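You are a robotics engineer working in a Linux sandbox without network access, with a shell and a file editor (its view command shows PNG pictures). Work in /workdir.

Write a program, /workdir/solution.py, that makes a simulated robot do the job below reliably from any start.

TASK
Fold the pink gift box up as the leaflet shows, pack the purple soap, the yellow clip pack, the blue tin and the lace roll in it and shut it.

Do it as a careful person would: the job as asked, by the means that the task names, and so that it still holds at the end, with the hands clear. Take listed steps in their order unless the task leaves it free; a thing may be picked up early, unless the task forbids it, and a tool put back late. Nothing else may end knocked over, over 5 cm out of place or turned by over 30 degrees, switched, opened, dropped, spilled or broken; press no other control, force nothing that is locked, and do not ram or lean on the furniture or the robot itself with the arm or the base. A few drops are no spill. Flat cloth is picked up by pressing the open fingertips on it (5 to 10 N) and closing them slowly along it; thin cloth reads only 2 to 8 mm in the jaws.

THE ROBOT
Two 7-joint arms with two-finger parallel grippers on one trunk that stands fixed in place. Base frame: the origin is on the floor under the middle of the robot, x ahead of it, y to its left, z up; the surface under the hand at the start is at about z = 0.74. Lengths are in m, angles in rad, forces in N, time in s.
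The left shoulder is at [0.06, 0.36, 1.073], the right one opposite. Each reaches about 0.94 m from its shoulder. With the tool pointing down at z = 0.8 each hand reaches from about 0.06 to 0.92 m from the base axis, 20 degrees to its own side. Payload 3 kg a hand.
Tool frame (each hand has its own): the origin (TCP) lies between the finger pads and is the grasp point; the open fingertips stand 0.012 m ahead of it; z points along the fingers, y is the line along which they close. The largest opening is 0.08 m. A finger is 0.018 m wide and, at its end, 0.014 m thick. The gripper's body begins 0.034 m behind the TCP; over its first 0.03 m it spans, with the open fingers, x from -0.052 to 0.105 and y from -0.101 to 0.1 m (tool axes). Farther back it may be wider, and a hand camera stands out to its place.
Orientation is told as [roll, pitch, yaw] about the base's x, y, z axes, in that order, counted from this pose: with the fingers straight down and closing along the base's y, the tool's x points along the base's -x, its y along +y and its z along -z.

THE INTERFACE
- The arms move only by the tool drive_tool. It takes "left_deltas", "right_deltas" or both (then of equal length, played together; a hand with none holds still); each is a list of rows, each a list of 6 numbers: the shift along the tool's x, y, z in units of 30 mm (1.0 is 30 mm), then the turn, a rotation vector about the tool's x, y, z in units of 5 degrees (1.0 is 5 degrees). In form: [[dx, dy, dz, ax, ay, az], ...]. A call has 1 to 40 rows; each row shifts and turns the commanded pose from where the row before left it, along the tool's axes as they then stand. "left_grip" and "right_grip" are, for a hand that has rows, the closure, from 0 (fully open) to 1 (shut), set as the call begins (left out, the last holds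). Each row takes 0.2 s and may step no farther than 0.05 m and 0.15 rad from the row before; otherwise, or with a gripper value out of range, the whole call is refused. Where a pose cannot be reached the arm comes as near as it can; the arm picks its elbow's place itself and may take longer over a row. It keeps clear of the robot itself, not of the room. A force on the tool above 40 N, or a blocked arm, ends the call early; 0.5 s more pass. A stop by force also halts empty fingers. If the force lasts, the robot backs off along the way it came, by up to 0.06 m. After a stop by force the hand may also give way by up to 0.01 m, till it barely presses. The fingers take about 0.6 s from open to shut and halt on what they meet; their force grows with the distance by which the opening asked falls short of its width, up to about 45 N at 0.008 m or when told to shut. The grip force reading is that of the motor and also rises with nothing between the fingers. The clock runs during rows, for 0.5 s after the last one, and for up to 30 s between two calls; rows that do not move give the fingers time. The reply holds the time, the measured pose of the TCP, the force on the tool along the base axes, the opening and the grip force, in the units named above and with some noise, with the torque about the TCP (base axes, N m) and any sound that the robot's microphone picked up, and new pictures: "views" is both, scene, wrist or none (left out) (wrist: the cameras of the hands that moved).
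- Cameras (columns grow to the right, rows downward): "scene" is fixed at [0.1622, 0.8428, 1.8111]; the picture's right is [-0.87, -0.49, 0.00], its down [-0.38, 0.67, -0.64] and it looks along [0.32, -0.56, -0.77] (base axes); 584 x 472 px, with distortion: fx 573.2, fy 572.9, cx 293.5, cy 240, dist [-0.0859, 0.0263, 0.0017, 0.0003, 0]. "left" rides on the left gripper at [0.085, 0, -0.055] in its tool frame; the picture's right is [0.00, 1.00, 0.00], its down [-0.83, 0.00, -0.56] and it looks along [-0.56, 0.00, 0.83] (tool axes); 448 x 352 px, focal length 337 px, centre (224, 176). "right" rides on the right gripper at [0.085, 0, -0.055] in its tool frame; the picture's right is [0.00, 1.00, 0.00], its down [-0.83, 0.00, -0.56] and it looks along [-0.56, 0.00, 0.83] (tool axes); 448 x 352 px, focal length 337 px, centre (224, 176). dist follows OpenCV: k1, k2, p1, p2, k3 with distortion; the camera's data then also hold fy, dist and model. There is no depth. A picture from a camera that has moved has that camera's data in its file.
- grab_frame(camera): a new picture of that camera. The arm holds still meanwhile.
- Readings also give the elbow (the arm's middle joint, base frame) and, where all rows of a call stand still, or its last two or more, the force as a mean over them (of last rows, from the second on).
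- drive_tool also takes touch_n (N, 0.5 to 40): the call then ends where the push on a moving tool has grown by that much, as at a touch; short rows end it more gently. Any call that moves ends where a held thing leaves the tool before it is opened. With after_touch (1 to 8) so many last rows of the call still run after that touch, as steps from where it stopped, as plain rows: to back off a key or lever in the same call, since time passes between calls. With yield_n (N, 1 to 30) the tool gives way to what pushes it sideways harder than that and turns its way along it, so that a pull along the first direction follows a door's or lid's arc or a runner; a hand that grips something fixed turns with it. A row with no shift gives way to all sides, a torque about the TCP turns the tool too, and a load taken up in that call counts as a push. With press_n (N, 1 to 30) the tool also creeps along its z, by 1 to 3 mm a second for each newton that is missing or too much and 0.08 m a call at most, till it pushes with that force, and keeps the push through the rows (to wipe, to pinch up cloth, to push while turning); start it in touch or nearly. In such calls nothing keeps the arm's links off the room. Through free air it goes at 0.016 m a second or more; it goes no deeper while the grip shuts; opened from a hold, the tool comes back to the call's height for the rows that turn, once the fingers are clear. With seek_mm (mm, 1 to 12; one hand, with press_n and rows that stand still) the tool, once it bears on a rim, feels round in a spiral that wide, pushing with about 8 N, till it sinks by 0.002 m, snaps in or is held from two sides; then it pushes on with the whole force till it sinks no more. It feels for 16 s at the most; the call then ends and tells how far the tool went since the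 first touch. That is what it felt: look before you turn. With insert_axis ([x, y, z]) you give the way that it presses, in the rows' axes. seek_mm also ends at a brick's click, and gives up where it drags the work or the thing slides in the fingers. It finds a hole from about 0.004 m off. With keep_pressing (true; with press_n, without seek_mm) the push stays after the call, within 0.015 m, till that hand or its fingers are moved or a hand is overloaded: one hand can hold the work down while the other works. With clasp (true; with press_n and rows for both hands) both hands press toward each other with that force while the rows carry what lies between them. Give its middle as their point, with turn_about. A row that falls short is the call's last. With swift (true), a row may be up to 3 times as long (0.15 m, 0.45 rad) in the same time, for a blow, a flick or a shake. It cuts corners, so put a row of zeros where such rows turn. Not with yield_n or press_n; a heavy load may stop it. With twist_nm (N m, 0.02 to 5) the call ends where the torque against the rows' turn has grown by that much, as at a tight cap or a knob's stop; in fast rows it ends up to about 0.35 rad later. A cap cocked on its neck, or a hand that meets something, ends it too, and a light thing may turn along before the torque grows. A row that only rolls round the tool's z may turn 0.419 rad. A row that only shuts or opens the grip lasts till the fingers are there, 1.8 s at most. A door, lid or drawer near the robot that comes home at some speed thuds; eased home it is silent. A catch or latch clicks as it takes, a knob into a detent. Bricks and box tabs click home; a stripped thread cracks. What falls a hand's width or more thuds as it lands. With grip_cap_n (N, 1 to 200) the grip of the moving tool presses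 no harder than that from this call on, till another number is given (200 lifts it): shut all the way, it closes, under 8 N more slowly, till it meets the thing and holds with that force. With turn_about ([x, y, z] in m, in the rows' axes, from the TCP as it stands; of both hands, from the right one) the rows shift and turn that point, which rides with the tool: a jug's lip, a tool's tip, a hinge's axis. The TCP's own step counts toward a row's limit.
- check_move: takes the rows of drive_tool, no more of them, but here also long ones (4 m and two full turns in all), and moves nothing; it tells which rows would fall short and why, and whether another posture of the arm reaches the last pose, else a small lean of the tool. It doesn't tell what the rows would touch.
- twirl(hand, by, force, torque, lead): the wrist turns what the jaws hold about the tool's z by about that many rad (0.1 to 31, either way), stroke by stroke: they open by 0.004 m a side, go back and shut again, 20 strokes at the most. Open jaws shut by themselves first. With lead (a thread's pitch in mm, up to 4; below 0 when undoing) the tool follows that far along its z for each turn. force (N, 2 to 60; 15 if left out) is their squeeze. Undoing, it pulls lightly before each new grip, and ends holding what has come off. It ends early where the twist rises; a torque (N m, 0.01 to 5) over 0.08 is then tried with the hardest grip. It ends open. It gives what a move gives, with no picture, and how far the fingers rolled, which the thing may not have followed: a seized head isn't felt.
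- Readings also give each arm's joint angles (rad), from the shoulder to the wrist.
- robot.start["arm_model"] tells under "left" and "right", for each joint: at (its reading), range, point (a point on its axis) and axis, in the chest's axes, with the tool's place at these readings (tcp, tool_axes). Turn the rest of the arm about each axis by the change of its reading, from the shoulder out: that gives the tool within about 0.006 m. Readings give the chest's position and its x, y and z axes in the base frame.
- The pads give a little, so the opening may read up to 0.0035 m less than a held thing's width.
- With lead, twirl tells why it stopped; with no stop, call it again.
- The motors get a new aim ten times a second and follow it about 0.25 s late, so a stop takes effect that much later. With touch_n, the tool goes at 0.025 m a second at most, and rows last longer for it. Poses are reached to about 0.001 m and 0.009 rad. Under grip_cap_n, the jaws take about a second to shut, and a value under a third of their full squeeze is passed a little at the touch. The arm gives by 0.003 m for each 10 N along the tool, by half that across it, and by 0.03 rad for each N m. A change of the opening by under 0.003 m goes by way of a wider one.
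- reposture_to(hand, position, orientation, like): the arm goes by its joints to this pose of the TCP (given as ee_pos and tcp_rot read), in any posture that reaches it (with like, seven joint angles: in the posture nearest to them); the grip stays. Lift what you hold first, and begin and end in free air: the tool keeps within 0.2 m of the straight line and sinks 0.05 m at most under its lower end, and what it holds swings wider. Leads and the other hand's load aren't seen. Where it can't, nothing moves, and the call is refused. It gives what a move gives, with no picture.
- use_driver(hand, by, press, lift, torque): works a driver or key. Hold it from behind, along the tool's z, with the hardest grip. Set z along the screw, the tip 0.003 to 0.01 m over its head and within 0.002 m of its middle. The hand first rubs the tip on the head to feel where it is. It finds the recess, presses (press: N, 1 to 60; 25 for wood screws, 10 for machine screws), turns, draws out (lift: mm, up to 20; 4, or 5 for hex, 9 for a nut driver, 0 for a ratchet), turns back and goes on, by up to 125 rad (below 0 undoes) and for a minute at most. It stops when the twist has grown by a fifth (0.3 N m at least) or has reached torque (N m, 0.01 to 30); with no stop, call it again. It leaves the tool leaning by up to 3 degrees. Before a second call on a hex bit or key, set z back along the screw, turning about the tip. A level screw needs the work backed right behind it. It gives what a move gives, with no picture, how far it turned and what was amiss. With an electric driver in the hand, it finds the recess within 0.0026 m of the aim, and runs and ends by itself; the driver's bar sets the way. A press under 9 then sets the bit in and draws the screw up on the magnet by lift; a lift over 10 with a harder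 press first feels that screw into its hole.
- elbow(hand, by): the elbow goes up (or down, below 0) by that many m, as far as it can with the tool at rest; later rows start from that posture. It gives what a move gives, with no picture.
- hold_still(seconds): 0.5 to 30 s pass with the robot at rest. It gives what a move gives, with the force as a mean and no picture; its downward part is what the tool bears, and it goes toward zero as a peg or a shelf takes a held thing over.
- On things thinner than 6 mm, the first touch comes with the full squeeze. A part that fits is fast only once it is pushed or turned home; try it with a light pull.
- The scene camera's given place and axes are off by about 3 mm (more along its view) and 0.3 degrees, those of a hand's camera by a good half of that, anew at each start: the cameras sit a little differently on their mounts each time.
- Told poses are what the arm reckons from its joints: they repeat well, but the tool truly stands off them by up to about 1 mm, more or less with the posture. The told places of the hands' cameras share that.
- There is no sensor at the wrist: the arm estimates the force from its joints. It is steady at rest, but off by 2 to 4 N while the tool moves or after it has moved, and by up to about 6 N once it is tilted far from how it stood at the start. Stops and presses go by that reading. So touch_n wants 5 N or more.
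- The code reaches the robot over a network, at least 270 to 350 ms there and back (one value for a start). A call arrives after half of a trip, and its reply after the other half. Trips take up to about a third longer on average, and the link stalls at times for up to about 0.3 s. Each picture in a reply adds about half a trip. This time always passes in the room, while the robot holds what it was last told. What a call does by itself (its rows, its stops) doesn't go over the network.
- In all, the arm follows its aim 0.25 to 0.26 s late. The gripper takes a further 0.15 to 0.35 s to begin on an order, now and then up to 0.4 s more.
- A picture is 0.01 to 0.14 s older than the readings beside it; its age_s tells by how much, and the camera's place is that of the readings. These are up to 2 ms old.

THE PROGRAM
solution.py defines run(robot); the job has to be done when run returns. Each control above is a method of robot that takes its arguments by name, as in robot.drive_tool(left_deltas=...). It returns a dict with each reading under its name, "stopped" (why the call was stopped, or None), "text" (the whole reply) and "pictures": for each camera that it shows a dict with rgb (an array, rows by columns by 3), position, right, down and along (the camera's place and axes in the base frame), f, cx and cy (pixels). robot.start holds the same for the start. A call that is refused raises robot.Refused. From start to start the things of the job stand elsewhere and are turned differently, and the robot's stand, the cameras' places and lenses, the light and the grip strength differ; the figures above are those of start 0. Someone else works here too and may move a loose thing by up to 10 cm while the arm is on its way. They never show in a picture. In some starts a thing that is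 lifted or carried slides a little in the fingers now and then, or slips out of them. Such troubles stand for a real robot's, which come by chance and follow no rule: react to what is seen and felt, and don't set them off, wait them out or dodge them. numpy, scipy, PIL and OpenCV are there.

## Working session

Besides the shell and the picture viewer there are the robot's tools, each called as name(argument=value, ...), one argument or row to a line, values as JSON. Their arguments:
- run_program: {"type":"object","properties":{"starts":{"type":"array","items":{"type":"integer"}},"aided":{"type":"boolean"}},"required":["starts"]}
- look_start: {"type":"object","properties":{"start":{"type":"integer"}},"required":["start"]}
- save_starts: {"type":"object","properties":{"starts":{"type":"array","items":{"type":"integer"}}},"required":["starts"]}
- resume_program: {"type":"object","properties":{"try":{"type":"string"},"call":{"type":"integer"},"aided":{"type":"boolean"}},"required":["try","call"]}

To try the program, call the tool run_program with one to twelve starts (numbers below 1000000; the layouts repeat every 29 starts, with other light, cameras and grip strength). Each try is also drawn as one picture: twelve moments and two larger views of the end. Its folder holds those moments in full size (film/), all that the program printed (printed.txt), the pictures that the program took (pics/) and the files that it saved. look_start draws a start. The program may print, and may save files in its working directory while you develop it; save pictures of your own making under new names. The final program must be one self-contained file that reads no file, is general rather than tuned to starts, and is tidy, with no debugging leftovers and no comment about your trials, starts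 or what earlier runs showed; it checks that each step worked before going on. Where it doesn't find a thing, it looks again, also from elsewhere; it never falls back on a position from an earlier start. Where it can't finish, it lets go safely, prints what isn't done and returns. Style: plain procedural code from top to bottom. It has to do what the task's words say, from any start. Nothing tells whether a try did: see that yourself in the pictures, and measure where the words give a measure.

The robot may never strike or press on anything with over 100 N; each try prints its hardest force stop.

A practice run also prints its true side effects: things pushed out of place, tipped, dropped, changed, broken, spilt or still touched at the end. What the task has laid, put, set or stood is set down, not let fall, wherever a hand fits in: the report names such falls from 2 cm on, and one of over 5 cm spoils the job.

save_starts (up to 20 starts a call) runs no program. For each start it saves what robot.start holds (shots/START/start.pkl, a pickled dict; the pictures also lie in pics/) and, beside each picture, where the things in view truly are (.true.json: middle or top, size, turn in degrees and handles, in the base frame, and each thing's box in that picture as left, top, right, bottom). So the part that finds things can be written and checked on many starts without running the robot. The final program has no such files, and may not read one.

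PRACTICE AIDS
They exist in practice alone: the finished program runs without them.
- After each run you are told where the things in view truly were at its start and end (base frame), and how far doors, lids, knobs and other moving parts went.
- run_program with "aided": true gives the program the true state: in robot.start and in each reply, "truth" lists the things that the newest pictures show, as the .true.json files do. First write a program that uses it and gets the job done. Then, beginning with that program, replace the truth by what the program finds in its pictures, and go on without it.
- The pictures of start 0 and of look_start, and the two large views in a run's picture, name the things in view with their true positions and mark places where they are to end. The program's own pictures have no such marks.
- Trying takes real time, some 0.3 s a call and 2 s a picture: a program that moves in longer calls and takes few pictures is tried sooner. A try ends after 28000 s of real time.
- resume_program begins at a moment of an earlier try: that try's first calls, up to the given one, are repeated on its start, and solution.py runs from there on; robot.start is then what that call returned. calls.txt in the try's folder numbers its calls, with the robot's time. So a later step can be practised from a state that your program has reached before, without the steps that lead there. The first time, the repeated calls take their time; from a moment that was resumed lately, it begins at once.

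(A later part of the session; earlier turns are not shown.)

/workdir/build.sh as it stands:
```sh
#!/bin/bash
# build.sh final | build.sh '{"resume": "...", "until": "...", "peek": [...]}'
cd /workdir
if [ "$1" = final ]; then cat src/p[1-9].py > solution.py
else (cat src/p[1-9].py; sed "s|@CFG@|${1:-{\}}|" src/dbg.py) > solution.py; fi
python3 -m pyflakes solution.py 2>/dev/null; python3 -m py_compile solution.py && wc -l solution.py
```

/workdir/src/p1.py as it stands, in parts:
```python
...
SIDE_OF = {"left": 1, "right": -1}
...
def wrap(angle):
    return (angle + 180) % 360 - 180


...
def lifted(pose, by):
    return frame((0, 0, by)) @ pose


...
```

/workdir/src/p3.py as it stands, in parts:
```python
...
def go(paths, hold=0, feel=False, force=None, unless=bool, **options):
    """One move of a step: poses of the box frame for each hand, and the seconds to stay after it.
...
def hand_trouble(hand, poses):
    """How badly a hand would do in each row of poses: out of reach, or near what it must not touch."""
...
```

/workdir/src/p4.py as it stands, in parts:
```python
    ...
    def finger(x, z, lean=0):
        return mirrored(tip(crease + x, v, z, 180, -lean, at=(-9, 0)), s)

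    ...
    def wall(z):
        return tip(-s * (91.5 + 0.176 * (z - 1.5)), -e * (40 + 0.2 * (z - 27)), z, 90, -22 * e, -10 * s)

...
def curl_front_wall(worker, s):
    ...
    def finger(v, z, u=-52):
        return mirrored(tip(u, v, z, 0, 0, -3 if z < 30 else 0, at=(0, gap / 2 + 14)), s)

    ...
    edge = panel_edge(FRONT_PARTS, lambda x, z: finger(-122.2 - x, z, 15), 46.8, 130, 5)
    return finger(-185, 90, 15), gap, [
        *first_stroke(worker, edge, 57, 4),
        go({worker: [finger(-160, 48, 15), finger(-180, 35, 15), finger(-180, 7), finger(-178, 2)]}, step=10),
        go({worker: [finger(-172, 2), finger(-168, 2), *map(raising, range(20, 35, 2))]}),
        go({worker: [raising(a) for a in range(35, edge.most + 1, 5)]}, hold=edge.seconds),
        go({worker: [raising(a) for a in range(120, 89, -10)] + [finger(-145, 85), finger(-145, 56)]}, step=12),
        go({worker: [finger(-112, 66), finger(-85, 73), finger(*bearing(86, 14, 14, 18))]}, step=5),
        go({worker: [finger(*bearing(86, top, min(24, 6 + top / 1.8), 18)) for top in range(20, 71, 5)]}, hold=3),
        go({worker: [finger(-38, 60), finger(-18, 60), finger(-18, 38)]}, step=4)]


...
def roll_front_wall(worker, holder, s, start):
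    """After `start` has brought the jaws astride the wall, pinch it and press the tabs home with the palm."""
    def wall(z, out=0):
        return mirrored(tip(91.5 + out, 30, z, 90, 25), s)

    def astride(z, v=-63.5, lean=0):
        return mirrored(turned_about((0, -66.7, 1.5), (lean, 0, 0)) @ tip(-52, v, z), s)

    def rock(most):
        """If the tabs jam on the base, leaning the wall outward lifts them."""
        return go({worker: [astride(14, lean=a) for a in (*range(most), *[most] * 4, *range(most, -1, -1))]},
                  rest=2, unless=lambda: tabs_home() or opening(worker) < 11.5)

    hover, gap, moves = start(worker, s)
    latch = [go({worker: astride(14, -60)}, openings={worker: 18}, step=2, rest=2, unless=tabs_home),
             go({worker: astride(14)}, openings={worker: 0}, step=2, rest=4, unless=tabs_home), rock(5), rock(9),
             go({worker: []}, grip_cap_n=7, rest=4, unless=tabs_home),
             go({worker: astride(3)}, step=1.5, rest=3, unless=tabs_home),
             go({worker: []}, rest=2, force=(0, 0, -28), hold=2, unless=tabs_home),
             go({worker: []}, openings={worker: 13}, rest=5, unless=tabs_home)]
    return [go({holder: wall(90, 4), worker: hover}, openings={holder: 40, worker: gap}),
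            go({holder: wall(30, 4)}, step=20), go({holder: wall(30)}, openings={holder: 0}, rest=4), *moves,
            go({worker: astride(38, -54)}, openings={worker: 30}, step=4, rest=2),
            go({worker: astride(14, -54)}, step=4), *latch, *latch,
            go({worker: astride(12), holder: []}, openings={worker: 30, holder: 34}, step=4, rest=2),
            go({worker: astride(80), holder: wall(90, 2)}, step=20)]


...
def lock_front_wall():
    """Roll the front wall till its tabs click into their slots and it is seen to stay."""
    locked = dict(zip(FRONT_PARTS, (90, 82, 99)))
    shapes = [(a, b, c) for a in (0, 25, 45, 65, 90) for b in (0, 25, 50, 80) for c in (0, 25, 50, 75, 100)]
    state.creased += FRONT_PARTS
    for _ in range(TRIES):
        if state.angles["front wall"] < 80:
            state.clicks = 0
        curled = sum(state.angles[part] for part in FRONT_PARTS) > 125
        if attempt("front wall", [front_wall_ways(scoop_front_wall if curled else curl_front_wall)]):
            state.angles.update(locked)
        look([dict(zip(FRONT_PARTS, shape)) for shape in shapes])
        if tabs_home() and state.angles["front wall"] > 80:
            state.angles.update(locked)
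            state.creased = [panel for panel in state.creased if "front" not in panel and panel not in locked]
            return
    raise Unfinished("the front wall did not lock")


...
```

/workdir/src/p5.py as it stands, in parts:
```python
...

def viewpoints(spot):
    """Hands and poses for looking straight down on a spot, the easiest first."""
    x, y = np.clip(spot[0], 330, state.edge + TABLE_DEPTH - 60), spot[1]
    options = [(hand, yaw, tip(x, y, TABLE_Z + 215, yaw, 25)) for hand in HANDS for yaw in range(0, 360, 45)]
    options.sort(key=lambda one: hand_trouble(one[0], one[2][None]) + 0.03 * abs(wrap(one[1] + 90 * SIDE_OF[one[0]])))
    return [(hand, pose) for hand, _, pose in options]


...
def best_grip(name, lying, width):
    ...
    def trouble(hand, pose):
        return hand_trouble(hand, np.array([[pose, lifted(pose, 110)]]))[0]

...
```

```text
                                     ~~~~~~~~~~~^^
  File "solution.py", line 1616, in pack_goods
    pack(name)
    ~~~~^^^^^^
  File "solution.py", line 1832, in wrapped
    out = fn(*a, **k); _D.done.append(n)
  File "solution.py", line 1589, in pack
    lying = find(name)
  File "solution.py", line 1817, in find
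    l = _find(name); t = _D.T.get(name); sp, ins = in_box(l.place)
  File "solution.py", line 1437, in find
    if name in inspect(where, viewpoint):
               ~~~~~~~^^^^^^^^^^^^^^^^^^
  File "solution.py", line 1419, in inspect
    hand, pose = viewpoints(spot)[viewpoint]
                 ~~~~~~~~~~^^^^^^
  File "solution.py", line 1413, in viewpoints
    options.sort(key=lambda one: hand_trouble(one[0], one[2][None]) + 0.03 * abs(wrap(one[1] + 90 * SIDE_OF[one[0]])))
    ~~~~~~~~~~~~^^^^^^^^^^^^^^^^^^^^^^^^^^^^^^^^^^^^^^^^^^^^^^^^^^^^^^^^^^^^^^^^^^^^^^^^^^^^^^^^^^^^^^^^^^^^^^^^^^^^^^
  File "solution.py", line 1413, in <lambda>
    options.sort(key=lambda one: hand_trouble(one[0], one[2][None]) + 0.03 * abs(wrap(one[1] + 90 * SIDE_OF[one[0]])))
                                 ~~~~~~~~~~~~^^^^^^^^^^^^^^^^^^^^^^
  File "solution.py", line 915, in hand_trouble
    + 2 * excess((40 - room_at(tips)) * (height < 35)))
                       ~~~~~~~^^^^^^
  File "solution.py", line 882, in room_at
    return sample(state.room, np.clip(cells, 0, np.array(state.room.shape[::-1]) - 1))
  File "solution.py", line 405, in sample
    return cv2.remap(image, spots.astype(np.float32), None, cv2.INTER_LINEAR, borderValue=0)
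           ~~~~~~~~~^^^^^^^^^^^^^^^^^^^^^^^^^^^^^^^^^^^^^^^^^^^^^^^^^^^^^^^^^^^^^^^^^^^^^^^^
cv2.error: OpenCV(4.12.0) /io/opencv/modules/imgproc/src/imgwarp.cpp:1821: error: (-215:Assertion failed) ((map1.type() == CV_32FC2 || map1.type() == CV_16SC2) && map2.empty()) || (map1.type() == CV_32FC1 && map2.type() == CV_32FC1) in function 'remap'

start 27: the program crashed; ended at 740 s after 261 calls; force stops 0; side effects: none; picture: runs/080_start27/film.png
truly, at the start (base frame, m): pink gift box middle [0.516, 0.239, 0.741], turned -86.0 degrees; purple soap middle [0.473, -0.082, 0.757], turned 15.0 degrees; pink gift box inside top [0.518, 0.239, 0.743], turned -86.0 degrees; yellow clip pack middle [0.554, -0.061, 0.756], turned 15.0 degrees; blue tin middle [0.577, -0.149, 0.757], turned 15.0 degrees; lace roll middle [0.495, -0.17, 0.757], turned 15.0 degrees; board of goods middle [0.524, -0.113, 0.744], turned 15.0 degrees; pink gift box left side middle [0.508, 0.355, 0.741], turned to 0.0 degrees (shut 90.0, open 0.0); pink gift box front wall middle [0.425, 0.233, 0.741], turned to -0.0 degrees (shut 90.0, open 0.0); pink gift box back wall middle [0.607, 0.245, 0.741], turned to -0.0 degrees (shut 90.0, open 0.0); pink gift box left front ear middle [0.416, 0.348, 0.741], turned to -0.0 degrees (shut 90.0, open 0.0); pink gift box wall top middle [0.398, 0.231, 0.741], turned to -0.0 degrees (shut 90.0, open 0.0); pink gift box left back ear middle [0.599, 0.361, 0.741], turned to 0.0 degrees (shut 90.0, open 0.0); pink gift box inner wall middle [0.37, 0.229, 0.741], turned to -0.0 degrees (shut 90.0, open 0.0); pink gift box right side middle [0.525, 0.123, 0.741], turned to 0.0 degrees (shut 90.0, open 0.0); pink gift box right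 front ear middle [0.432, 0.117, 0.741], turned to -0.0 degrees (shut 90.0, open 0.0)
truly, at the end (base frame, m): pink gift box middle [0.504, 0.16, 0.741], turned -70.0 degrees; purple soap middle [0.473, -0.082, 0.757], turned 15.0 degrees; pink gift box inside top [0.506, 0.161, 0.743], turned -70.0 degrees; yellow clip pack middle [0.554, -0.061, 0.756], turned 15.0 degrees; blue tin middle [0.577, -0.149, 0.757], turned 15.0 degrees; pink gift box left lid wing middle [0.611, 0.304, 0.82], turned to 50.3 degrees (shut 90.0, open 0.0); pink gift box lid flap middle [0.682, 0.225, 0.857], turned to 102.8 degrees (shut 90.0, open 0.0); pink gift box right lid wing middle [0.679, 0.119, 0.82], turned to 50.8 degrees (shut 90.0, open 0.0); pink gift box right side middle [0.536, 0.074, 0.766], turned to 90.1 degrees (shut 90.0, open 0.0); pink gift box lid middle [0.651, 0.213, 0.807], turned to 0.5 degrees (shut 90.0, open 0.0); pink gift box right back ear middle [0.586, 0.122, 0.766], turned to 88.3 degrees (shut 90.0, open 0.0); pink gift box left back ear middle [0.542, 0.242, 0.766], turned to 88.2 degrees (shut 90.0, open 0.0); pink gift box left side middle [0.473, 0.246, 0.766], turned to 89.8 degrees (shut 90.0, open 0.0); pink gift box wall top middle [0.445, 0.138, 0.791], turned to 82.1 degrees (shut 90.0, open 0.0); board of goods middle [0.524, -0.113, 0.744], turned 15.0 degrees; pink gift box inner wall middle [0.448, 0.14, 0.767], turned to 97.0 degrees (shut 90.0, open 0.0)
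truly, parts that move: pink gift box left side turns from 90 (shut) to 0 (open) degrees: 0 at the start, 0 to 136.6 on the way, 89.8 at the end; pink gift box front wall turns from 90 (shut) to 0 (open) degrees: -0 at the start, -0.2 to 90.5 on the way, 89.5 at the end; pink gift box back wall turns from 90 (shut) to 0 (open) degrees: -0 at the start, -0.7 to 37.6 on the way, 36.1 at the end; pink gift box left front ear turns from 90 (shut) to 0 (open) degrees: -0 at the start, -4.2 to 151.6 on the way, 89.6 at the end; pink gift box wall top turns from 90 (shut) to 0 (open) degrees: -0 at the start, -0 to 97.7 on the way, 82.1 at the end; pink gift box left back ear turns from 90 (shut) to 0 (open) degrees: 0 at the start, -4.2 to 149.1 on the way, 88.2 at the end; pink gift box inner wall turns from 90 (shut) to 0 (open) degrees: -0 at the start, -0 to 108.6 on the way, 97 at the end; pink gift box right side turns from 90 (shut) to 0 (open) degrees: 0 at the start, 0 to 135.5 on the way, 90.1 at the end
Traceback (most recent call last):
  File "solution.py", line 1742, in run
    job()
    ~~~^^
  File "solution.py", line 1842, in pack_goods
    if 'purple soap' not in _D.done: _pack_goods()
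                                     ~~~~~~~~~~~^^
  File "solution.py", line 1616, in pack_goods
    pack(name)
    ~~~~^^^^^^
  File "solution.py", line 1832, in wrapped
    out = fn(*a, **k); _D.done.append(n)
  File "solution.py", line 1589, in pack
    lying = find(name)
  File "solution.py", line 1817, in find
    l = _find(name); t = _D.T.get(name); sp, ins = in_box(l.place)
  File "solution.py", line 1437, in find
    if name in inspect(where, viewpoint):
               ~~~~~~~^^^^^^^^^^^^^^^^^^
  File "solution.py", line 1419, in inspect
    hand, pose = viewpoints(spot)[viewpoint]
                 ~~~~~~~~~~^^^^^^
  File "solution.py", line 1413, in viewpoints
    options.sort(key=lambda one: hand_trouble(one[0], one[2][None]) + 0.03 * abs(wrap(one[1] + 90 * SIDE_OF[one[0]])))
    ~~~~~~~~~~~~^^^^^^^^^^^^^^^^^^^^^^^^^^^^^^^^^^^^^^^^^^^^^^^^^^^^^^^^^^^^^^^^^^^^^^^^^^^^^^^^^^^^^^^^^^^^^^^^^^^^^^
  File "solution.py", line 1413, in <lambda>
    options.sort(key=lambda one: hand_trouble(one[0], one[2][None]) + 0.03 * abs(wrap(one[1] + 90 * SIDE_OF[one[0]])))
                                 ~~~~~~~~~~~~^^^^^^^^^^^^^^^^^^^^^^
  File "solution.py", line 915, in hand_trouble
    + 2 * excess((40 - room_at(tips)) * (height < 35)))
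                       ~~~~~~~^^^^^^
  File "solution.py", line 882, in room_at
    return sample(state.room, np.clip(cells, 0, np.array(state.room.shape[::-1]) - 1))
  File "solution.py", line 405, in sample
    return cv2.remap(image, spots.astype(np.float32), None, cv2.INTER_LINEAR, borderValue=0)
           ~~~~~~~~~^^^^^^^^^^^^^^^^^^^^^^^^^^^^^^^^^^^^^^^^^^^^^^^^^^^^^^^^^^^^^^^^^^^^^^^^
cv2.error: OpenCV(4.12.0) /io/opencv/modules/imgproc/src/imgwarp.cpp:1821: error: (-215:Assertion failed) ((map1.type() == CV_32FC2 || map1.type() == CV_16SC2) && map2.empty()) || (map1.type() == CV_32FC1 && map2.type() == CV_32FC1) in function 'remap'

start 28: the program crashed; ended at 976 s after 358 calls; force stops 0; side effects: none; picture: runs/080_start28/film.png
truly, at the start (base frame, m): pink gift box middle [0.472, 0.167, 0.741], turned -99.0 degrees; purple soap middle [0.619, -0.065, 0.757], turned -77.0 degrees; pink gift box inside top [0.473, 0.166, 0.743], turned -99.0 degrees; yellow clip pack middle [0.639, -0.147, 0.756], turned -77.0 degrees; blue tin middle [0.55, -0.168, 0.757], turned -77.0 degrees; lace roll middle [0.531, -0.086, 0.757], turned -77.0 degrees; pink gift box left back ear middle [0.58, 0.266, 0.741], turned to 0.0 degrees (shut 90.0, open 0.0); pink gift box left side middle [0.49, 0.281, 0.741], turned to 0.0 degrees (shut 90.0, open 0.0); pink gift box back wall middle [0.562, 0.152, 0.741], turned to -0.0 degrees (shut 90.0, open 0.0); pink gift box left lid wing middle [0.666, 0.241, 0.741], turned to 0.0 degrees (shut 90.0, open 0.0); pink gift box lid middle [0.646, 0.138, 0.741], turned to -0.0 degrees (shut 90.0, open 0.0); pink gift box left front ear middle [0.399, 0.296, 0.741], turned to -0.0 degrees (shut 90.0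, open 0.0); pink gift box front wall middle [0.381, 0.181, 0.741], turned to -0.0 degrees (shut 90.0, open 0.0); pink gift box right back ear middle [0.542, 0.037, 0.741], turned to 0.0 degrees (shut 90.0, open 0.0); pink gift box wall top middle [0.354, 0.186, 0.741], turned to -0.0 degrees (shut 90.0, open 0.0); pink gift box right side middle [0.453, 0.052, 0.741], turned to 0.0 degrees (shut 90.0, open 0.0)
truly, at the end (base frame, m): pink gift box middle [0.467, 0.152, 0.741], turned -50.0 degrees; purple soap middle [0.619, -0.065, 0.757], turned -77.0 degrees; pink gift box inside top [0.468, 0.153, 0.743], turned -50.0 degrees; yellow clip pack middle [0.639, -0.147, 0.756], turned -77.0 degrees; blue tin middle [0.55, -0.168, 0.757], turned -77.0 degrees; lace roll middle [0.553, -0.106, 0.757], turned -77.0 degrees; pink gift box left lid wing middle [0.52, 0.325, 0.819], turned to 51.3 degrees (shut 90.0, open 0.0); pink gift box lid flap middle [0.614, 0.275, 0.855], turned to 102.7 degrees (shut 90.0, open 0.0); pink gift box right side middle [0.526, 0.082, 0.766], turned to 90.2 degrees (shut 90.0, open 0.0); pink gift box lid middle [0.587, 0.253, 0.806], turned to 2.0 degrees (shut 90.0, open 0.0); pink gift box right front ear middle [0.458, 0.064, 0.766], turned to 89.6 degrees (shut 90.0, open 0.0); pink gift box wall top middle [0.418, 0.112, 0.791], turned to 79.7 degrees (shut 90.0, open 0.0); pink gift box right back ear middle [0.557, 0.144, 0.766], turned to 88.6 degrees (shut 90.0, open 0.0); pink gift box right lid wing middle [0.646, 0.174, 0.819], turned to 51.4 degrees (shut 90.0, open 0.0); pink gift box inner wall middle [0.421, 0.114, 0.768], turned to 99.3 degrees (shut 90.0, open 0.0); pink gift box front wall middle [0.416, 0.11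, 0.766], turned to 89.5 degrees (shut 90.0, open 0.0)
truly, parts that move: pink gift box left back ear turns from 90 (shut) to 0 (open) degrees: 0 at the start, -2.5 to 150.3 on the way, 88.4 at the end; pink gift box left side turns from 90 (shut) to 0 (open) degrees: 0 at the start, -0.1 to 135.6 on the way, 89.7 at the end; pink gift box back wall turns from 90 (shut) to 0 (open) degrees: -0 at the start, -0.8 to 0.4 on the way, -0 at the end; pink gift box left lid wing turns from 90 (shut) to 0 (open) degrees: 0 at the start, 0 to 95.8 on the way, 51.3 at the end; pink gift box lid turns from 90 (shut) to 0 (open) degrees: -0 at the start, -0.2 to 13.6 on the way, 2 at the end; pink gift box left front ear turns from 90 (shut) to 0 (open) degrees: -0 at the start, -2.5 to 151.1 on the way, 89.6 at the end; pink gift box front wall turns from 90 (shut) to 0 (open) degrees: -0 at the start, -0.1 to 90.8 on the way, 89.5 at the end; pink gift box right back ear turns from 90 (shut) to 0 (open) degrees: 0 at the start, -3.2 to 152.1 on the way, 88.6 at the end
Traceback (most recent call last):
  File "solution.py", line 1742, in run
    job()
    ~~~^^
  File "solution.py", line 1842, in pack_goods
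    if 'purple soap' not in _D.done: _pack_goods()
                                     ~~~~~~~~~~~^^
  File "solution.py", line 1616, in pack_goods
    pack(name)
    ~~~~^^^^^^
  File "solution.py", line 1832, in wrapped
    out = fn(*a, **k); _D.done.append(n)
  File "solution.py", line 1589, in pack
    lying = find(name)
  File "solution.py", line 1817, in find
    l = _find(name); t = _D.T.get(name); sp, ins = in_box(l.place)
  File "solution.py", line 1437, in find
    if name in inspect(where, viewpoint):
               ~~~~~~~^^^^^^^^^^^^^^^^^^
  File "solution.py", line 1419, in inspect
    hand, pose = viewpoints(spot)[viewpoint]
                 ~~~~~~~~~~^^^^^^
  File "solution.py", line 1413, in viewpoints
    options.sort(key=lambda one: hand_trouble(one[0], one[2][None]) + 0.03 * abs(wrap(one[1] + 90 * SIDE_OF[one[0]])))
    ~~~~~~~~~~~~^^^^^^^^^^^^^^^^^^^^^^^^^^^^^^^^^^^^^^^^^^^^^^^^^^^^^^^^^^^^^^^^^^^^^^^^^^^^^^^^^^^^^^^^^^^^^^^^^^^^^^
  File "solution.py", line 1413, in <lambda>
    options.sort(key=lambda one: hand_trouble(one[0], one[2][None]) + 0.03 * abs(wrap(one[1] + 90 * SIDE_OF[one[0]])))
                                 ~~~~~~~~~~~~^^^^^^^^^^^^^^^^^^^^^^
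  File "solution.py", line 915, in hand_trouble
    + 2 * excess((40 - room_at(tips)) * (height < 35)))
                       ~~~~~~~^^^^^^
  File "solution.py", line 882, in room_at
    return sample(state.room, np.clip(cells, 0, np.array(state.room.shape[::-1]) - 1))
  File "solution.py", line 405, in sample
    return cv2.remap(image, spots.astype(np.float32), None, cv2.INTER_LINEAR, borderValue=0)
           ~~~~~~~~~^^^^^^^^^^^^^^^^^^^^^^^^^^^^^^^^^^^^^^^^^^^^^^^^^^^^^^^^^^^^^^^^^^^^^^^^
cv2.error: OpenCV(4.12.0) /io/opencv/modules/imgproc/src/imgwarp.cpp:1821: error: (-215:Assertion failed) ((map1.type() == CV_32FC2 || map1.type() == CV_16SC2) && map2.empty()) || (map1.type() == CV_32FC1 && map2.type() == CV_32FC1) in function 'remap'
```

```bash
cd /workdir && python3 - <<'E'
p='src/p5.py'; s=open(p).read()
s=s.replace("""    options.sort(key=lambda one: hand_trouble(one[0], one[2][None]) + 0.03 * abs(wrap(one[1] + 90 * SIDE_OF[one[0]])))
""","""    options.sort(key=lambda one: pose_trouble(one[0], one[2]) + 0.03 * abs(wrap(one[1] + 90 * SIDE_OF[one[0]])))
""")
s=s.replace("""def viewpoints(spot):""","""def pose_trouble(hand, *poses):
    return hand_trouble(hand, np.array([poses]))[0]


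def viewpoints(spot):""")
s=s.replace("return hand_trouble(hand, np.array([[pose, lifted(pose, 110)]]))[0]","return pose_trouble(hand, pose, lifted(pose, 110))")
open(p,'w').write(s)
E
grep -H '!!' runs/080_*/log.txt | cut -c1-230; grep -c UNWIND runs/080_*/log.txt | tr '\n' ' '; grep -B7 -A3 'STOP.*force on the tool' runs/080_start24/log.txt | grep -v CHECK | cut -c1-170
```

```text
runs/080_start24/log.txt:!! flap: stopped in row 5 (right hand): the force on the tool passed its limit at 40 N (the readings are from after the stop) (hand on the other arm); the commanded pose is now the measured one
runs/080_start25/log.txt:!! on the way to a look: an arm fell short
runs/080_start10/log.txt:0 runs/080_start11/log.txt:3 runs/080_start13/log.txt:1 runs/080_start16/log.txt:0 runs/080_start18/log.txt:1 runs/080_start19/log.txt:2 runs/080_start21/log.txt:1 runs/080_start24/log.txt:2 runs/080_start25/log.txt:4 runs/080_start27/log.txt:1 runs/080_start28/log.txt:2 runs/080_start6/log.txt:2 203 t=561 l[-44.9 305.1  74.8] F[-1  0  1] o3 r[  0.1 154.4  78.7] F[1 1 1] o60
204 t=563 r[  0.1 153.9  13.9] F[1 0 2] o60
205 t=566 r[ -0.1 154.8   6.7] F[ 3 -3 14] o60
206 t=568 r[ -0.2 156.1   6.5] F[ 2 -5 19] o60
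207 t=569 r[ -0.3 156.4   6.4] F[ 1 -8 24] o60
208 t=571 r[ -0.3 156.5   6.4] F[ 1 -6 24] o60
209 t=573 l[-44.6 267.5  11.2] F[ 1 -1  0] o3 STOP stopped in row 5 (right hand): the force on the tool passed its limit at 40 N (the readings are from after the stop) (h
!! flap: stopped in row 5 (right hand): the force on the tool passed its limit at 40 N (the readings are from after the stop) (hand on the other arm); the commanded pose 
210 t=576 l[-45.  267.7 189.8] F[-1 -2  1] o3 r[  1.  137.  189.7] F[1 2 2] o60
211 t=582 l[-130.9  215.2  220.2] F[-1 -2  0] o80 r[129.9  -1.8 219.6] F[0 0 1] o80
```

```bash
cd /workdir && for s in 18 28; do echo == $s; grep -E '^[a-z]|look|carry' runs/080_start$s/log.txt | awk '/^front wall/{f=1} f' | cut -c1-130; done
```

```text
== 18
front wall (call 95, real 321)
  carry [492.  80. -50.]
  look v17 c105 t=316 at[493,79,-50] mm=0.000 err[-0.3,-0.9,0.4] FW=0/0 WT=0/-0 IW=0
  look v19 c156 t=450 at[483,64,-51] mm=0.000 err[-0.6,-0.9,0.2] FW=58/52 WT=2/39 IW=102/70
  carry [492. 220. -60.]
  look v21 c169 t=488 at[492,219,-60] mm=0.000 err[-1.0,-0.2,0.1] FW=58/52 WT=2/39 IW=102/69
  look v23 c202 t=569 at[492,218,-60] mm=0.000 err[-0.3,-0.5,0.3] FW=90/90 WT=80/75 IW=50/104
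  look v25 c224 t=624 at[492,217,-59] mm=0.000 err[-0.4,-0.3,-0.2] FW=89/90 WT=80/80 IW=75/99
right wing (call 224, real 887)
  carry [468.  60. -60.]
  look v27 c234 t=654 at[467,59,-60] mm=0.000 err[-0.9,0.4,-0.1] RW=1
  look v29 c255 t=705 at[467,58,-60] mm=0.000 err[-0.4,0.1,-0.1] RW=50/50
left wing (call 255, real 971)
  look v31 c277 t=757 at[465,58,-60] mm=0.000 err[-0.5,-0.5,-0.0] LW=52/51
flap (call 277, real 1016)
  look v33 c298 t=820 at[466,58,-60] mm=0.000 err[-0.8,-0.4,0.3] LF=103/103
back wall (call 298, real 1069)
  carry [480. 140. -50.]
  look v35 c308 t=848 at[481,141,-50] mm=0.000 err[-0.3,-0.1,-0.0] BW=1
  look v37 c320 t=888 at[479,140,-49] mm=0.000 err[-0.2,0.4,-0.2] BW=43
yellow clip pack (call 321, real 1129)
== 28
front wall (call 112, real 400)
  carry [488. 120. -50.]
  look v21 c122 t=351 at[488,121,-50] mm=0.000 err[0.2,0.8,0.0] FW=0/0 WT=-0/0 IW=0
  look v23 c170 t=478 at[483,115,-51] mm=0.000 err[0.4,0.9,-0.4] FW=49/52 WT=78/36 IW=25/70
  carry [476. 260. -50.]
  look v25 c180 t=508 at[475,262,-50] mm=0.000 err[0.2,1.1,-0.3] FW=50/52 WT=77/36 IW=26/70
  look v27 c212 t=586 at[469,254,-51] mm=0.004 err[0.3,1.5,-0.4] FW=48/52 WT=48/38 IW=100/70
  look v29 c236 t=647 at[469,255,-51] mm=0.000 err[0.0,0.4,-0.0] FW=89/90 WT=52/80 IW=75/99
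right wing (call 236, real 887)
  carry [308. 140. -90.]
  look v31 c249 t=683 at[307,140,-90] mm=0.000 err[0.0,1.1,-0.1] RW=1/1
  look v33 c270 t=729 at[306,140,-90] mm=0.000 err[1.0,1.0,-0.1] RW=52/52
left wing (call 270, real 962)
  look v35 c290 t=774 at[306,140,-90] mm=0.000 err[0.0,1.3,-0.0] LW=52/51
flap (call 290, real 993)
  look v37 c313 t=842 at[306,140,-90] mm=0.000 err[0.4,1.1,-0.0] LF=-0
  look v39 c332 t=903 at[307,140,-90] mm=0.000 err[0.7,0.2,-0.2] LF=103
back wall (call 332, real 1095)
  carry [476. 160. -50.]
  look v41 c345 t=937 at[477,161,-50] mm=0.000 err[0.6,1.2,-0.1] BW=1
  look v43 c357 t=975 at[468,154,-50] mm=0.000 err[0.7,1.6,-0.2] BW=36
yellow clip pack (call 358, real 1166)
```

```bash
cd /workdir && f(){ awk -v a=$2 -v b=$3 '($1+0>=a && $1+0<=b)' runs/080_start$1/log.txt | grep -v CHECK | sed -E 's/ t=[0-9]+//; s/STOP stopped in row [0-9]+ .[a-z]+ hand.: the held.*/LOOSE/; s/ +/ /g; s/l\[[^]]*\] F\[[^]]*\] o[0-9/]+ r/r/' | cut -c1-70; }; paste <(f 18 128 154; echo; f 18 176 200) <(f 28 143 168; echo; f 28 187 210) | column -t -s$'\t'
```

```text
bash: column: command not found
```

```bash
cd /workdir && f(){ awk -v a=$2 -v b=$3 '($1+0>=a && $1+0<=b)' runs/080_start$1/log.txt | grep -v CHECK | sed -E 's/ t=[0-9]+//; s/STOP stopped in row [0-9]+ .[a-z]+ hand.: the held.*/LOOSE/; s/ +/ /g; s/l\[[^]]*\] F\[[^]]*\] o[0-9/]+ r/r/; s/ q[35]=[-0-9]+//g; s/\.[0-9]?//g' | cut -c1-60; }; paste <(f 18 128 154; echo; f 18 178 200) <(f 28 143 168; echo; f 28 189 210)
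```

```text
128 r[ 51 -85 58] F[-1 1 9] o54	143 r[ 51 -185 55] F[-1 2 1] o54
129 r[ 51 -85 58] F[-2 2 8] o54	144 r[ 51 -103 74] F[ 1 -1 4] o54
130 r[ 52 -58 42] F[1 1 8] o54	145 r[ 51 -85 58] F[1 3 8] o54
131 r[ 51 -53 40] F[-1 0 6] o31/5	146 r[ 52 -85 57] F[1 3 8] o54
132 r[ 52 -53 15] F[-1 1 3] o30	147 r[ 52 -57 41] F[0 3 9] o54
133 r[ 51 -59 15] F[0 3 2] o21 LOOSE	148 r[ 51 -53 39] F[-3 2 6] o32/4
134 r[ 52 -60 13] F[-1 4 3] o18	149 r[ 51 -53 17] F[0 1 8] o31
135 r[ 52 -64 13 ] F[-1 4 1] o9/35	150 r[ 51 -60 14] F[-1 5 2] o18 LOOSE
136 r[ 52 -63 13 ] F[-1 2 1] o9/9	151 r[ 51 -60 13 ] F[0 5 4] o18
137 r[ 52 -63 8] F[ 1 -2 18] o9/8	152 r[ 52 -63 12] F[0 4 2] o9/24
138 r[ 52 -63 8] F[ 1 -2 18] o9/9	153 r[ 52 -63 12] F[-1 4 2] o9/8
139 r[ 52 -63 8] F[ 1 -5 24] o9/8	154 r[ 52 -63 8] F[ 1 -1 21] o9/8
140 r[ 52 -63 8] F[-1 1 24] o9/9	155 r[ 52 -63 8] F[ 1 0 20] o9/8
141 r[ 52 -63 8] F[ 1 -5 30] o9/9	156 r[ 51 -63 8] F[ 1 -4 26] o9/9
142 r[ 52 -63 8 ] F[ 1 2 26] o9/9	157 r[ 52 -63 8] F[ 1 -1 26] o9/8
143 r[ 52 -63 7] F[ 1 2 26] o9/9	158 r[ 51 -63 8] F[ 1 0 26] o9/8
144 r[ 52 -62 8] F[-1 3 5] o13	159 r[ 51 -62 9 ] F[2 4 3] o14
145 r[ 52 -60 12] F[ 1 2 -1] o18	160 r[ 51 -60 12] F[-1 3 -1] o18
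146 r[ 52 -63 11] F[1 0 0] o9/35	161 r[ 51 -64 12] F[1 4 0] o9/24
147 r[ 52 -63 12] F[0 0 0] o9/8	162 r[ 51 -64 12 ] F[1 3 1] o9/8
148 r[ 52 -63 8] F[ 1 -7 18] o9/8	163 r[ 51 -63 8] F[-1 0 18] o9/7
149 r[ 52 -63 8] F[ 2 -6 18] o9/8	164 r[ 51 -63 8] F[ 0 1 19] o9/8
150 r[ 52 -63 8] F[ 2 -2 23] o9/9	165 r[ 51 -63 8] F[ 0 -2 26] o9/9
151 r[ 52 -63 8] F[ 1 -1 27] o9/8	166 r[ 51 -63 8] F[ 2 -2 25] o9/8
152 r[ 52 -63 7] F[ 1 -1 26] o9/9	167 r[ 51 -63 8] F[2 3 3] o14
153 r[ 52 -63 8] F[2 3 3] o13	168 r[ 51 -64 10] F[-1 2 -1] o30
154 r[ 52 -64 10] F[1 1 1] o30	
	189 r[ 51 -53 37] F[-1 4 1] o31
178 r[ 52 -53 37] F[1 0 2] o31	190 r[ 51 -53 14] F[-2 0 6] o30
179 r[ 51 -53 13] F[1 0 4] o30	191 r[ 52 -59 13 ] F[0 1 1] o18/4
180 r[ 52 -59 13] F[2 1 2] o18	192 r[ 52 -63 13] F[-2 2 2] o9/24
181 r[ 52 -62 13 ] F[1 2 0] o9/35	193 r[ 52 -63 13] F[-1 2 2] o9/8
182 r[ 52 -63 13 ] F[1 2 0] o9/8	194 r[ 51 -62 8] F[ 2 -1 14] o9/8
183 r[ 51 -62 9 ] F[ 4 -5 14] o9/8	195 r[ 51 -62 8] F[ 3 -1 14] o9/8
184 r[ 51 -62 9 ] F[ 3 -5 13] o9/8	196 r[ 51 -62 8] F[ 4 -6 24] o9/8
185 r[ 51 -62 8] F[ 1 -3 22] o9/8	197 r[ 51 -62 8 ] F[-2 2 23] o9/8
186 r[ 51 -62 8] F[ 0 -1 26] o9/8	198 r[ 51 -62 7] F[ 0 -1 27] o9/8
187 r[ 51 -62 8] F[ 0 -1 26] o9/8	199 r[ 51 -62 7] F[ 0 -1 28] o9/8
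188 r[ 51 -61 8] F[1 0 5] o13	200 r[ 51 -62 8] F[2 2 3] o14
189 r[ 52 -59 13] F[1 1 0] o18	201 r[ 52 -59 12] F[-1 1 -2] o18
190 r[ 53 -63 13] F[ 1 1 -1] o9/35	202 r[ 52 -63 12] F[-1 2 -1] o9/21
191 r[ 53 -63 13] F[1 1 0] o9/8	203 r[ 52 -62 12] F[ 0 1 -1] o9/7
192 r[ 52 -62 8] F[ 3 -2 15] o9/9	204 r[ 52 -62 8] F[ 2 -6 18] o9/8
193 r[ 52 -62 8] F[ 2 -2 14] o9/8	205 r[ 52 -62 8] F[ 2 -5 17] o9/8
194 r[ 52 -62 8] F[ 3 -5 22] o9/9	206 r[ 52 -62 8] F[ 1 -3 20] o9/8
195 r[ 52 -62 8] F[ 1 -2 24] o9/9	207 r[ 52 -62 7] F[ 1 0 26] o9/8
196 r[ 52 -62 8] F[ 0 1 25] o9/9	208 r[ 52 -62 7] F[ 1 0 26] o9/8
197 r[ 52 -62 8 ] F[ 0 0 27] o9/9	209 r[ 52 -63 8] F[1 2 1] o14/3
198 r[ 52 -62 7] F[ 0 0 28] o9/9	210 r[ 52 -63 10] F[0 3 0] o30
199 r[ 52 -62 7] F[0 1 1] o13	
200 r[ 52 -63 11] F[0 0 0] o30	
```

```bash
cd /workdir && python3 - <<'E'
p='src/p4.py'; s=open(p).read()
s=s.replace("""for top in range(20, 71, 5)]}, hold=3),
        go({worker: [finger(-38, 60), finger(-18, 60), finger(-18, 38)]}, step=4)]""","""for top in range(20, 71, 5)]}),
        go({worker: finger(-43, 45)}, step=1.5, hold=3),
        go({worker: [finger(-34, 52), finger(-18, 52), finger(-18, 38)]}, step=4)]""")
a=s.index("    latch = [go("); b=s.index("    return [go({holder: wall(90, 4)")
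s=s[:a]+"""    latch = [go({worker: astride(14, -60)}, openings={worker: 18}, step=2, rest=2, unless=tabs_home),
             go({worker: astride(14)}, openings={worker: 0}, step=2, rest=4, unless=tabs_home), rock(5), rock(9),
             go({worker: []}, grip_cap_n=7, rest=4, unless=tabs_home),
             go({worker: astride(3)}, step=1.5, rest=3, unless=tabs_home),
             go({worker: []}, rest=2, force=(0, 0, -28), hold=2, unless=tabs_home),
             go({worker: astride(5)}, openings={worker: 12}, rest=4, unless=tabs_home),
             go({worker: astride(1)}, step=1.5, rest=4, unless=tabs_home)]
    recrease = [go({worker: astride(14, -54)}, openings={worker: 30}, step=3, rest=2, unless=tabs_home),
                go({worker: astride(0, -54)}, step=1.5, rest=2, unless=tabs_home),
                go({worker: []}, rest=2, force=(0, 0, -32), hold=4, unless=tabs_home)]
"""+s[b:]
s=s.replace("*latch, *latch,","*latch, *recrease, *latch,")
open(p,'w').write(s)
E
./build.sh '{"resume":"/workdir/runs/080_start18/ck_105.pkl","until":"right wing","peek":["front wall"],"show":["front wall","wall top","inner wall","right front ear","right side"],"cam":"scene","tries":1}'
```

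```text
1864 solution.py
```

resume_program(
  try="080_start18",
  call=105,
  aided=true,
)

```text
start 18: the program ran to its end; ended at 432 s after 62 calls; force stops 0; side effects: none; picture: runs/081_start18/film.png
truly, at the start (base frame, m): pink gift box middle [0.616, 0.093, 0.741], turned 82.0 degrees; purple soap middle [0.601, -0.241, 0.757], turned 167.0 degrees; pink gift box inside top [0.615, 0.094, 0.743], turned 82.0 degrees; yellow clip pack middle [0.519, -0.222, 0.756], turned 167.0 degrees; blue tin middle [0.54, -0.133, 0.757], turned 167.0 degrees; lace roll middle [0.622, -0.153, 0.757], turned 167.0 degrees; pink gift box back wall middle [0.526, 0.106, 0.741], turned to -0.0 degrees (shut 90.0, open 0.0); pink gift box lid middle [0.441, 0.118, 0.741], turned to -0.0 degrees (shut 90.0, open 0.0); pink gift box right back ear middle [0.543, 0.221, 0.741], turned to 0.0 degrees (shut 90.0, open 0.0); pink gift box left back ear middle [0.51, -0.009, 0.741], turned to 0.0 degrees (shut 90.0, open 0.0); pink gift box right lid wing middle [0.453, 0.223, 0.741], turned to 0.0 degrees (shut 90.0, open 0.0); pink gift box right side middle [0.633, 0.208, 0.741], turned to 0.0 degrees (shut 90.0, open 0.0); pink gift box left lid wing middle [0.423, 0.015, 0.741], turned to 0.0 degrees (shut 90.0, open 0.0); pink gift box left side middle [0.6, -0.022, 0.741], turned to 0.0 degrees (shut 90.0, open 0.0); pink gift box lid flap middle [0.36, 0.13, 0.741], turned to 0.0 degrees (shut 90.0, open 0.0); pink gift box front wall middle [0.707, 0.08, 0.741], turned to -0.0 degrees (shut 90.0, open 0.0)
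truly, at the end (base frame, m): pink gift box middle [0.493, 0.08, 0.742], turned -50.0 degrees; pink gift box inside top [0.494, 0.081, 0.743], turned -50.0 degrees; yellow clip pack middle [0.519, -0.222, 0.756], turned 167.0 degrees; blue tin middle [0.54, -0.133, 0.757], turned 167.0 degrees; pink gift box right side middle [0.552, 0.009, 0.766], turned to 88.8 degrees (shut 90.0, open 0.0); pink gift box right back ear middle [0.583, 0.072, 0.767], turned to 88.4 degrees (shut 90.0, open 0.0); pink gift box wall top middle [0.444, 0.039, 0.791], turned to 82.3 degrees (shut 90.0, open 0.0); pink gift box left lid wing middle [0.562, 0.276, 0.742], turned to 0.4 degrees (shut 90.0, open 0.0); pink gift box inner wall middle [0.447, 0.041, 0.767], turned to 96.8 degrees (shut 90.0, open 0.0); pink gift box front wall middle [0.442, 0.036, 0.766], turned to 89.5 degrees (shut 90.0, open 0.0); pink gift box left back ear middle [0.5, 0.169, 0.766], turned to 89.7 degrees (shut 90.0, open 0.0); pink gift box lid middle [0.628, 0.194, 0.742], turned to 0.0 degrees (shut 90.0, open 0.0); pink gift box lid flap middle [0.69, 0.247, 0.742], turned to 0.0 degrees (shut 90.0, open 0.0); pink gift box back wall middle [0.563, 0.139, 0.742], turned to -0.1 degrees (shut 90.0, open 0.0); board of goods middle [0.57, -0.19, 0.744], turned 167.0 degrees; pink gift box right lid wing middle [0.698, 0.116, 0.742], turned to 0.3 degrees (shut 90.0, open 0.0)
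truly, parts that move: pink gift box back wall turns from 90 (shut) to 0 (open) degrees: -0 at the start, -0.6 to 0.2 on the way, -0.1 at the end; pink gift box lid turns from 90 (shut) to 0 (open) degrees: -0 at the start, -0.1 to 0.1 on the way, 0 at the end; pink gift box right back ear turns from 90 (shut) to 0 (open) degrees: 0 at the start, -3.1 to 150.8 on the way, 88.4 at the end; pink gift box left back ear turns from 90 (shut) to 0 (open) degrees: 0 at the start, -0.8 to 152.1 on the way, 89.7 at the end; pink gift box right lid wing turns from 90 (shut) to 0 (open) degrees: 0 at the start, 0 to 0.3 on the way, 0.3 at the end; pink gift box right side turns from 90 (shut) to 0 (open) degrees: 0 at the start, 0 to 136 on the way, 88.8 at the end; pink gift box left lid wing turns from 90 (shut) to 0 (open) degrees: 0 at the start, 0 to 0.4 on the way, 0.4 at the end; pink gift box left side turns from 90 (shut) to 0 (open) degrees: 0 at the start, 0 to 134.6 on the way, 90.1 at the end
```

```bash
cd /workdir && grep -v CHECK runs/081_start18/log.txt | sed -E 's/ t=[0-9]+//; s/STOP stopped in row [0-9]+ .[a-z]+ hand.: the held[^|]*/LOOSE/; s/ +/ /g; s/ q[35]=[-0-9]+//g; s/ box.*//' | tail -n +17 | cut -c1-120
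```

```text
137 r[ 52. -87.3 89.5] F[ 0 -2 5] o54 | FW=73 WT=30 IW=29
139 l[-91.4 30.2 29.6] F[-1 -2 1] o3/35 r[ 52.2 -87.5 89.5] F[ 0 -1 4] o54
140 r[ 52. -186.1 56.6] F[0 2 2] o54 | FW=40 WT=15 IW=15
142 r[ 52.4 -104.1 75.8] F[ 1 -2 3] o54 | FW=77 WT=24 IW=22
144 r[ 52.2 -85.2 59.7] F[ 0 1 11] o54 | FW=82 WT=52 IW=36
146 r[ 52. -81.4 49.7] F[ 0 0 10] o54 | FW=83 WT=86 IW=30
148 l[-91.5 30. 29.6] F[-1 -3 0] o3/35 r[ 52. -81.4 49.6] F[ 0 1 10] o54
149 r[ 52.1 -57.6 39.6] F[ 0 -1 5] o54 | FW=90 WT=88 IW=28
151 r[ 52.1 -53.1 39.4] F[0 1 3] o31/4 | FW=88 WT=90 IW=31
153 r[ 52.4 -52.5 16.3] F[1 2 6] o30 | FW=90 WT=98 IW=50
155 r[ 52. -58.1 15.8] F[0 5 4] o22/19 | FW=89 WT=95 IW=64
157 r[ 52.5 -62.9 16.5] F[0 0 7] o9/35 | FW=90 WT=72 IW=108
159 r[ 52.5 -62.9 16.2] F[0 0 6] o9/8 | FW=90 WT=75 IW=105
161 r[ 52.1 -62.4 6.9] F[ 0 2 14] o9/9 heard: click, click | FW=90 WT=82 IW=98
163 l[-91.9 30.2 29.7] F[-1 -1 1] o34 r[ 51.9 -63.4 11.8] F[0 1 0] o30 | FW=90 WT=82 IW=97
165 l[-93.6 31. 89.5] F[-1 -2 0] o34 r[ 51.4 -62.9 79.8] F[0 1 0] o30 | FW=90 WT=82 IW=97
167 l[-129.6 217.1 220. ] F[-2 -2 0] o80 r[129.8 -3.3 219.8] F[1 0 0] o80
 look v19 c167 at[492,79,-50] mm=0.016 err[-1.0,-0.8,0.2] FW=81/90 WT=80/82 IW=75/97
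```

```bash
cd /workdir && sed -i 's|if tabs_home() and state.angles\["front wall"\] > 80:|if tabs_home() and state.angles["front wall"] > 70:|; s|        if state.angles\["front wall"\] < 80:|        if state.angles["front wall"] <= 70:|' src/p4.py && ./build.sh '{"resume":"/workdir/runs/080_start28/ck_180.pkl","until":"right wing","peek":["front wall"],"show":["front wall","wall top","inner wall"],"cam":"scene","tries":1}'
```

```text
1864 solution.py
```

resume_program(
  try="080_start28",
  call=180,
  aided=true,
)

```text
start 28: the program ran to its end; ended at 609 s after 65 calls; force stops 0; side effects: none; picture: runs/082_start28/film.png
truly, at the start (base frame, m): pink gift box middle [0.472, 0.167, 0.741], turned -99.0 degrees; purple soap middle [0.619, -0.065, 0.757], turned -77.0 degrees; pink gift box inside top [0.473, 0.166, 0.743], turned -99.0 degrees; yellow clip pack middle [0.639, -0.147, 0.756], turned -77.0 degrees; blue tin middle [0.55, -0.168, 0.757], turned -77.0 degrees; lace roll middle [0.531, -0.086, 0.757], turned -77.0 degrees; pink gift box left back ear middle [0.58, 0.266, 0.741], turned to 0.0 degrees (shut 90.0, open 0.0); pink gift box left side middle [0.49, 0.281, 0.741], turned to 0.0 degrees (shut 90.0, open 0.0); pink gift box back wall middle [0.562, 0.152, 0.741], turned to -0.0 degrees (shut 90.0, open 0.0); pink gift box left lid wing middle [0.666, 0.241, 0.741], turned to 0.0 degrees (shut 90.0, open 0.0); pink gift box lid middle [0.646, 0.138, 0.741], turned to -0.0 degrees (shut 90.0, open 0.0); pink gift box left front ear middle [0.399, 0.296, 0.741], turned to -0.0 degrees (shut 90.0, open 0.0); pink gift box front wall middle [0.381, 0.181, 0.741], turned to -0.0 degrees (shut 90.0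, open 0.0); pink gift box right back ear middle [0.542, 0.037, 0.741], turned to 0.0 degrees (shut 90.0, open 0.0); pink gift box wall top middle [0.354, 0.186, 0.741], turned to -0.0 degrees (shut 90.0, open 0.0); pink gift box right side middle [0.453, 0.052, 0.741], turned to 0.0 degrees (shut 90.0, open 0.0)
truly, at the end (base frame, m): pink gift box middle [0.461, 0.232, 0.742], turned -56.0 degrees; purple soap middle [0.619, -0.065, 0.757], turned -77.0 degrees; pink gift box inside top [0.462, 0.233, 0.743], turned -56.0 degrees; yellow clip pack middle [0.639, -0.147, 0.756], turned -77.0 degrees; blue tin middle [0.55, -0.168, 0.757], turned -77.0 degrees; lace roll middle [0.531, -0.086, 0.757], turned -77.0 degrees; pink gift box right side middle [0.513, 0.153, 0.766], turned to 81.8 degrees (shut 90.0, open 0.0); pink gift box right back ear middle [0.552, 0.211, 0.77], turned to 88.3 degrees (shut 90.0, open 0.0); pink gift box right front ear middle [0.444, 0.141, 0.77], turned to 86.9 degrees (shut 90.0, open 0.0); pink gift box inner wall middle [0.4, 0.191, 0.794], turned to 68.6 degrees (shut 90.0, open 0.0); pink gift box left lid wing middle [0.552, 0.419, 0.742], turned to 0.5 degrees (shut 90.0, open 0.0); pink gift box wall top middle [0.381, 0.178, 0.784], turned to 43.4 degrees (shut 90.0, open 0.0); pink gift box front wall middle [0.393, 0.186, 0.761], turned to 52.1 degrees (shut 90.0, open 0.0); pink gift box back wall middle [0.537, 0.282, 0.742], turned to -0.2 degrees (shut 90.0, open 0.0); pink gift box left back ear middle [0.478, 0.325, 0.77], turned to 85.2 degrees (shut 90.0, open 0.0); pink gift box right lid wing middle [0.669, 0.244, 0.742], turned to 0.4 degrees (shut 90.0, open 0.0)
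truly, parts that move: pink gift box left back ear turns from 90 (shut) to 0 (open) degrees: 0 at the start, -2.5 to 150.3 on the way, 85.2 at the end; pink gift box left side turns from 90 (shut) to 0 (open) degrees: 0 at the start, -0.1 to 135.6 on the way, 87.4 at the end; pink gift box back wall turns from 90 (shut) to 0 (open) degrees: -0 at the start, -0.8 to 0.4 on the way, -0.2 at the end; pink gift box left lid wing turns from 90 (shut) to 0 (open) degrees: 0 at the start, 0 to 0.5 on the way, 0.5 at the end; pink gift box lid turns from 90 (shut) to 0 (open) degrees: -0 at the start, -0 to 0.2 on the way, -0 at the end; pink gift box left front ear turns from 90 (shut) to 0 (open) degrees: -0 at the start, -2.5 to 151.1 on the way, 89.3 at the end; pink gift box front wall turns from 90 (shut) to 0 (open) degrees: -0 at the start, -0.1 to 90.8 on the way, 52.1 at the end; pink gift box right back ear turns from 90 (shut) to 0 (open) degrees: 0 at the start, -3.2 to 152.1 on the way, 88.3 at the end
front wall: stopped in row 3 (right hand): the held thing left the tool; the commanded pose is now the measured one
Stopped: the front wall did not lock. Not done: folding the box, packing the goods, shutting the lid.
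```

```bash
cd /workdir && grep -v CHECK runs/082_start28/log.txt | sed -E 's/ t=[0-9]+//; s/STOP stopped in row [0-9]+ .[a-z]+ hand.: the held[^|]*/LOOSE/; s/ +/ /g; s/ q[35]=[-0-9]+//g; s/ box.*//; s/l\[[^]]*\] F\[[^]]*\] o[0-9/]+ r/r/' | tail -n +7 | cut -c1-100
```

```text
193 r[ 52.3 -53.4 37.8] F[0 2 2] o30/3 | FW=89 WT=41 IW=90
195 r[ 52.2 -53.6 13.4] F[2 3 2] o31 | FW=89 WT=45 IW=107
197 r[ 52.5 -59.2 13.2] F[1 2 2] o19 | FW=90 WT=51 IW=115
199 r[ 52.4 -63.1 12.8] F[1 2 1] o9/24 | FW=91 WT=58 IW=121
201 r[ 52.5 -62.7 12.9] F[2 0 0] o9/8 | FW=90 WT=59 IW=120
203 r[ 51.4 -62.4 8.3] F[ 3 -4 17] o9/8 | FW=90 WT=61 IW=119
205 r[ 51.3 -62.3 8.3] F[ 3 -4 17] o9/8 | FW=90 WT=61 IW=119
207 r[ 51.3 -62.2 8.2] F[ 1 -2 22] o9/8 | FW=90 WT=61 IW=118
209 r[ 51.2 -62.2 8.1] F[ 1 -1 25] o9/8 | FW=90 WT=62 IW=118
211 r[ 51.3 -62.2 8. ] F[ 1 -1 25] o9/8 | FW=90 WT=63 IW=117
213 r[ 51.3 -62.2 7.9] F[ 1 1 25] o9/9 | FW=90 WT=63 IW=116
215 r[ 51.4 -62.3 7.8] F[ 0 1 25] o9/8
216 r[ 51.7 -61.6 7.5] F[ 0 0 20] o13/4 | FW=90 WT=69 IW=106
218 r[ 51.6 -61.4 7.5] F[ 2 -4 16] o13 | FW=90 WT=69 IW=106
220 r[ 52. -53.4 13.2] F[2 1 0] o31 | FW=88 WT=58 IW=97
222 r[ 52.1 -52.5 8.4] F[ 4 -4 19] o32/5 | FW=90 WT=59 IW=93
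224 r[ 52. -52.4 8.3] F[ 4 -4 21] o32/6 | FW=90 WT=60 IW=92
226 r[ 51.9 -52.5 7.9] F[ 1 -3 26] o32/6 | FW=89 WT=65 IW=88
228 r[ 51.8 -53. 7.4] F[ 1 -2 28] o32/5 | FW=88 WT=71 IW=83
230 r[ 51.8 -53. 7.1] F[ 0 1 28] o32/5 | FW=88 WT=73 IW=81
232 r[ 51.8 -52.9 6.9] F[ 1 0 31] o32/5 | FW=88 WT=75 IW=79
234 r[ 51.7 -52.7 6.4] F[ 2 0 30] o32/5
235 r[ 52.3 -60.8 8.3] F[0 5 2] o33 LOOSE| FW=89 WT=68 IW=100
237 r[ 52.5 -61.8 8. ] F[-2 7 6] o19 | FW=89 WT=68 IW=101
239 r[ 53.7 -63.2 7.6] F[2 1 2] o9/24 LOOSE| FW=90 WT=70 IW=110
!! front wall: stopped in row 3 (right hand): the held thing left the tool; the commanded pose is no
241 r[ 53.4 -62.2 8.5] F[1 4 2] o33 | FW=88 WT=63 IW=95
243 r[ 53.3 -62.5 189.6] F[ 0 3 -2] o33 | FW=87 WT=56 IW=89
245 r[130.4 -17.1 219.8] F[0 2 2] o80 heard: thud
 look v27 c245 at[461,233,-56] mm=0.000 err[-0.2,1.1,-0.5] FW=50/52 WT=80/43 IW=31/69
!! Stopped: the front wall did not lock. Not done: folding the
```

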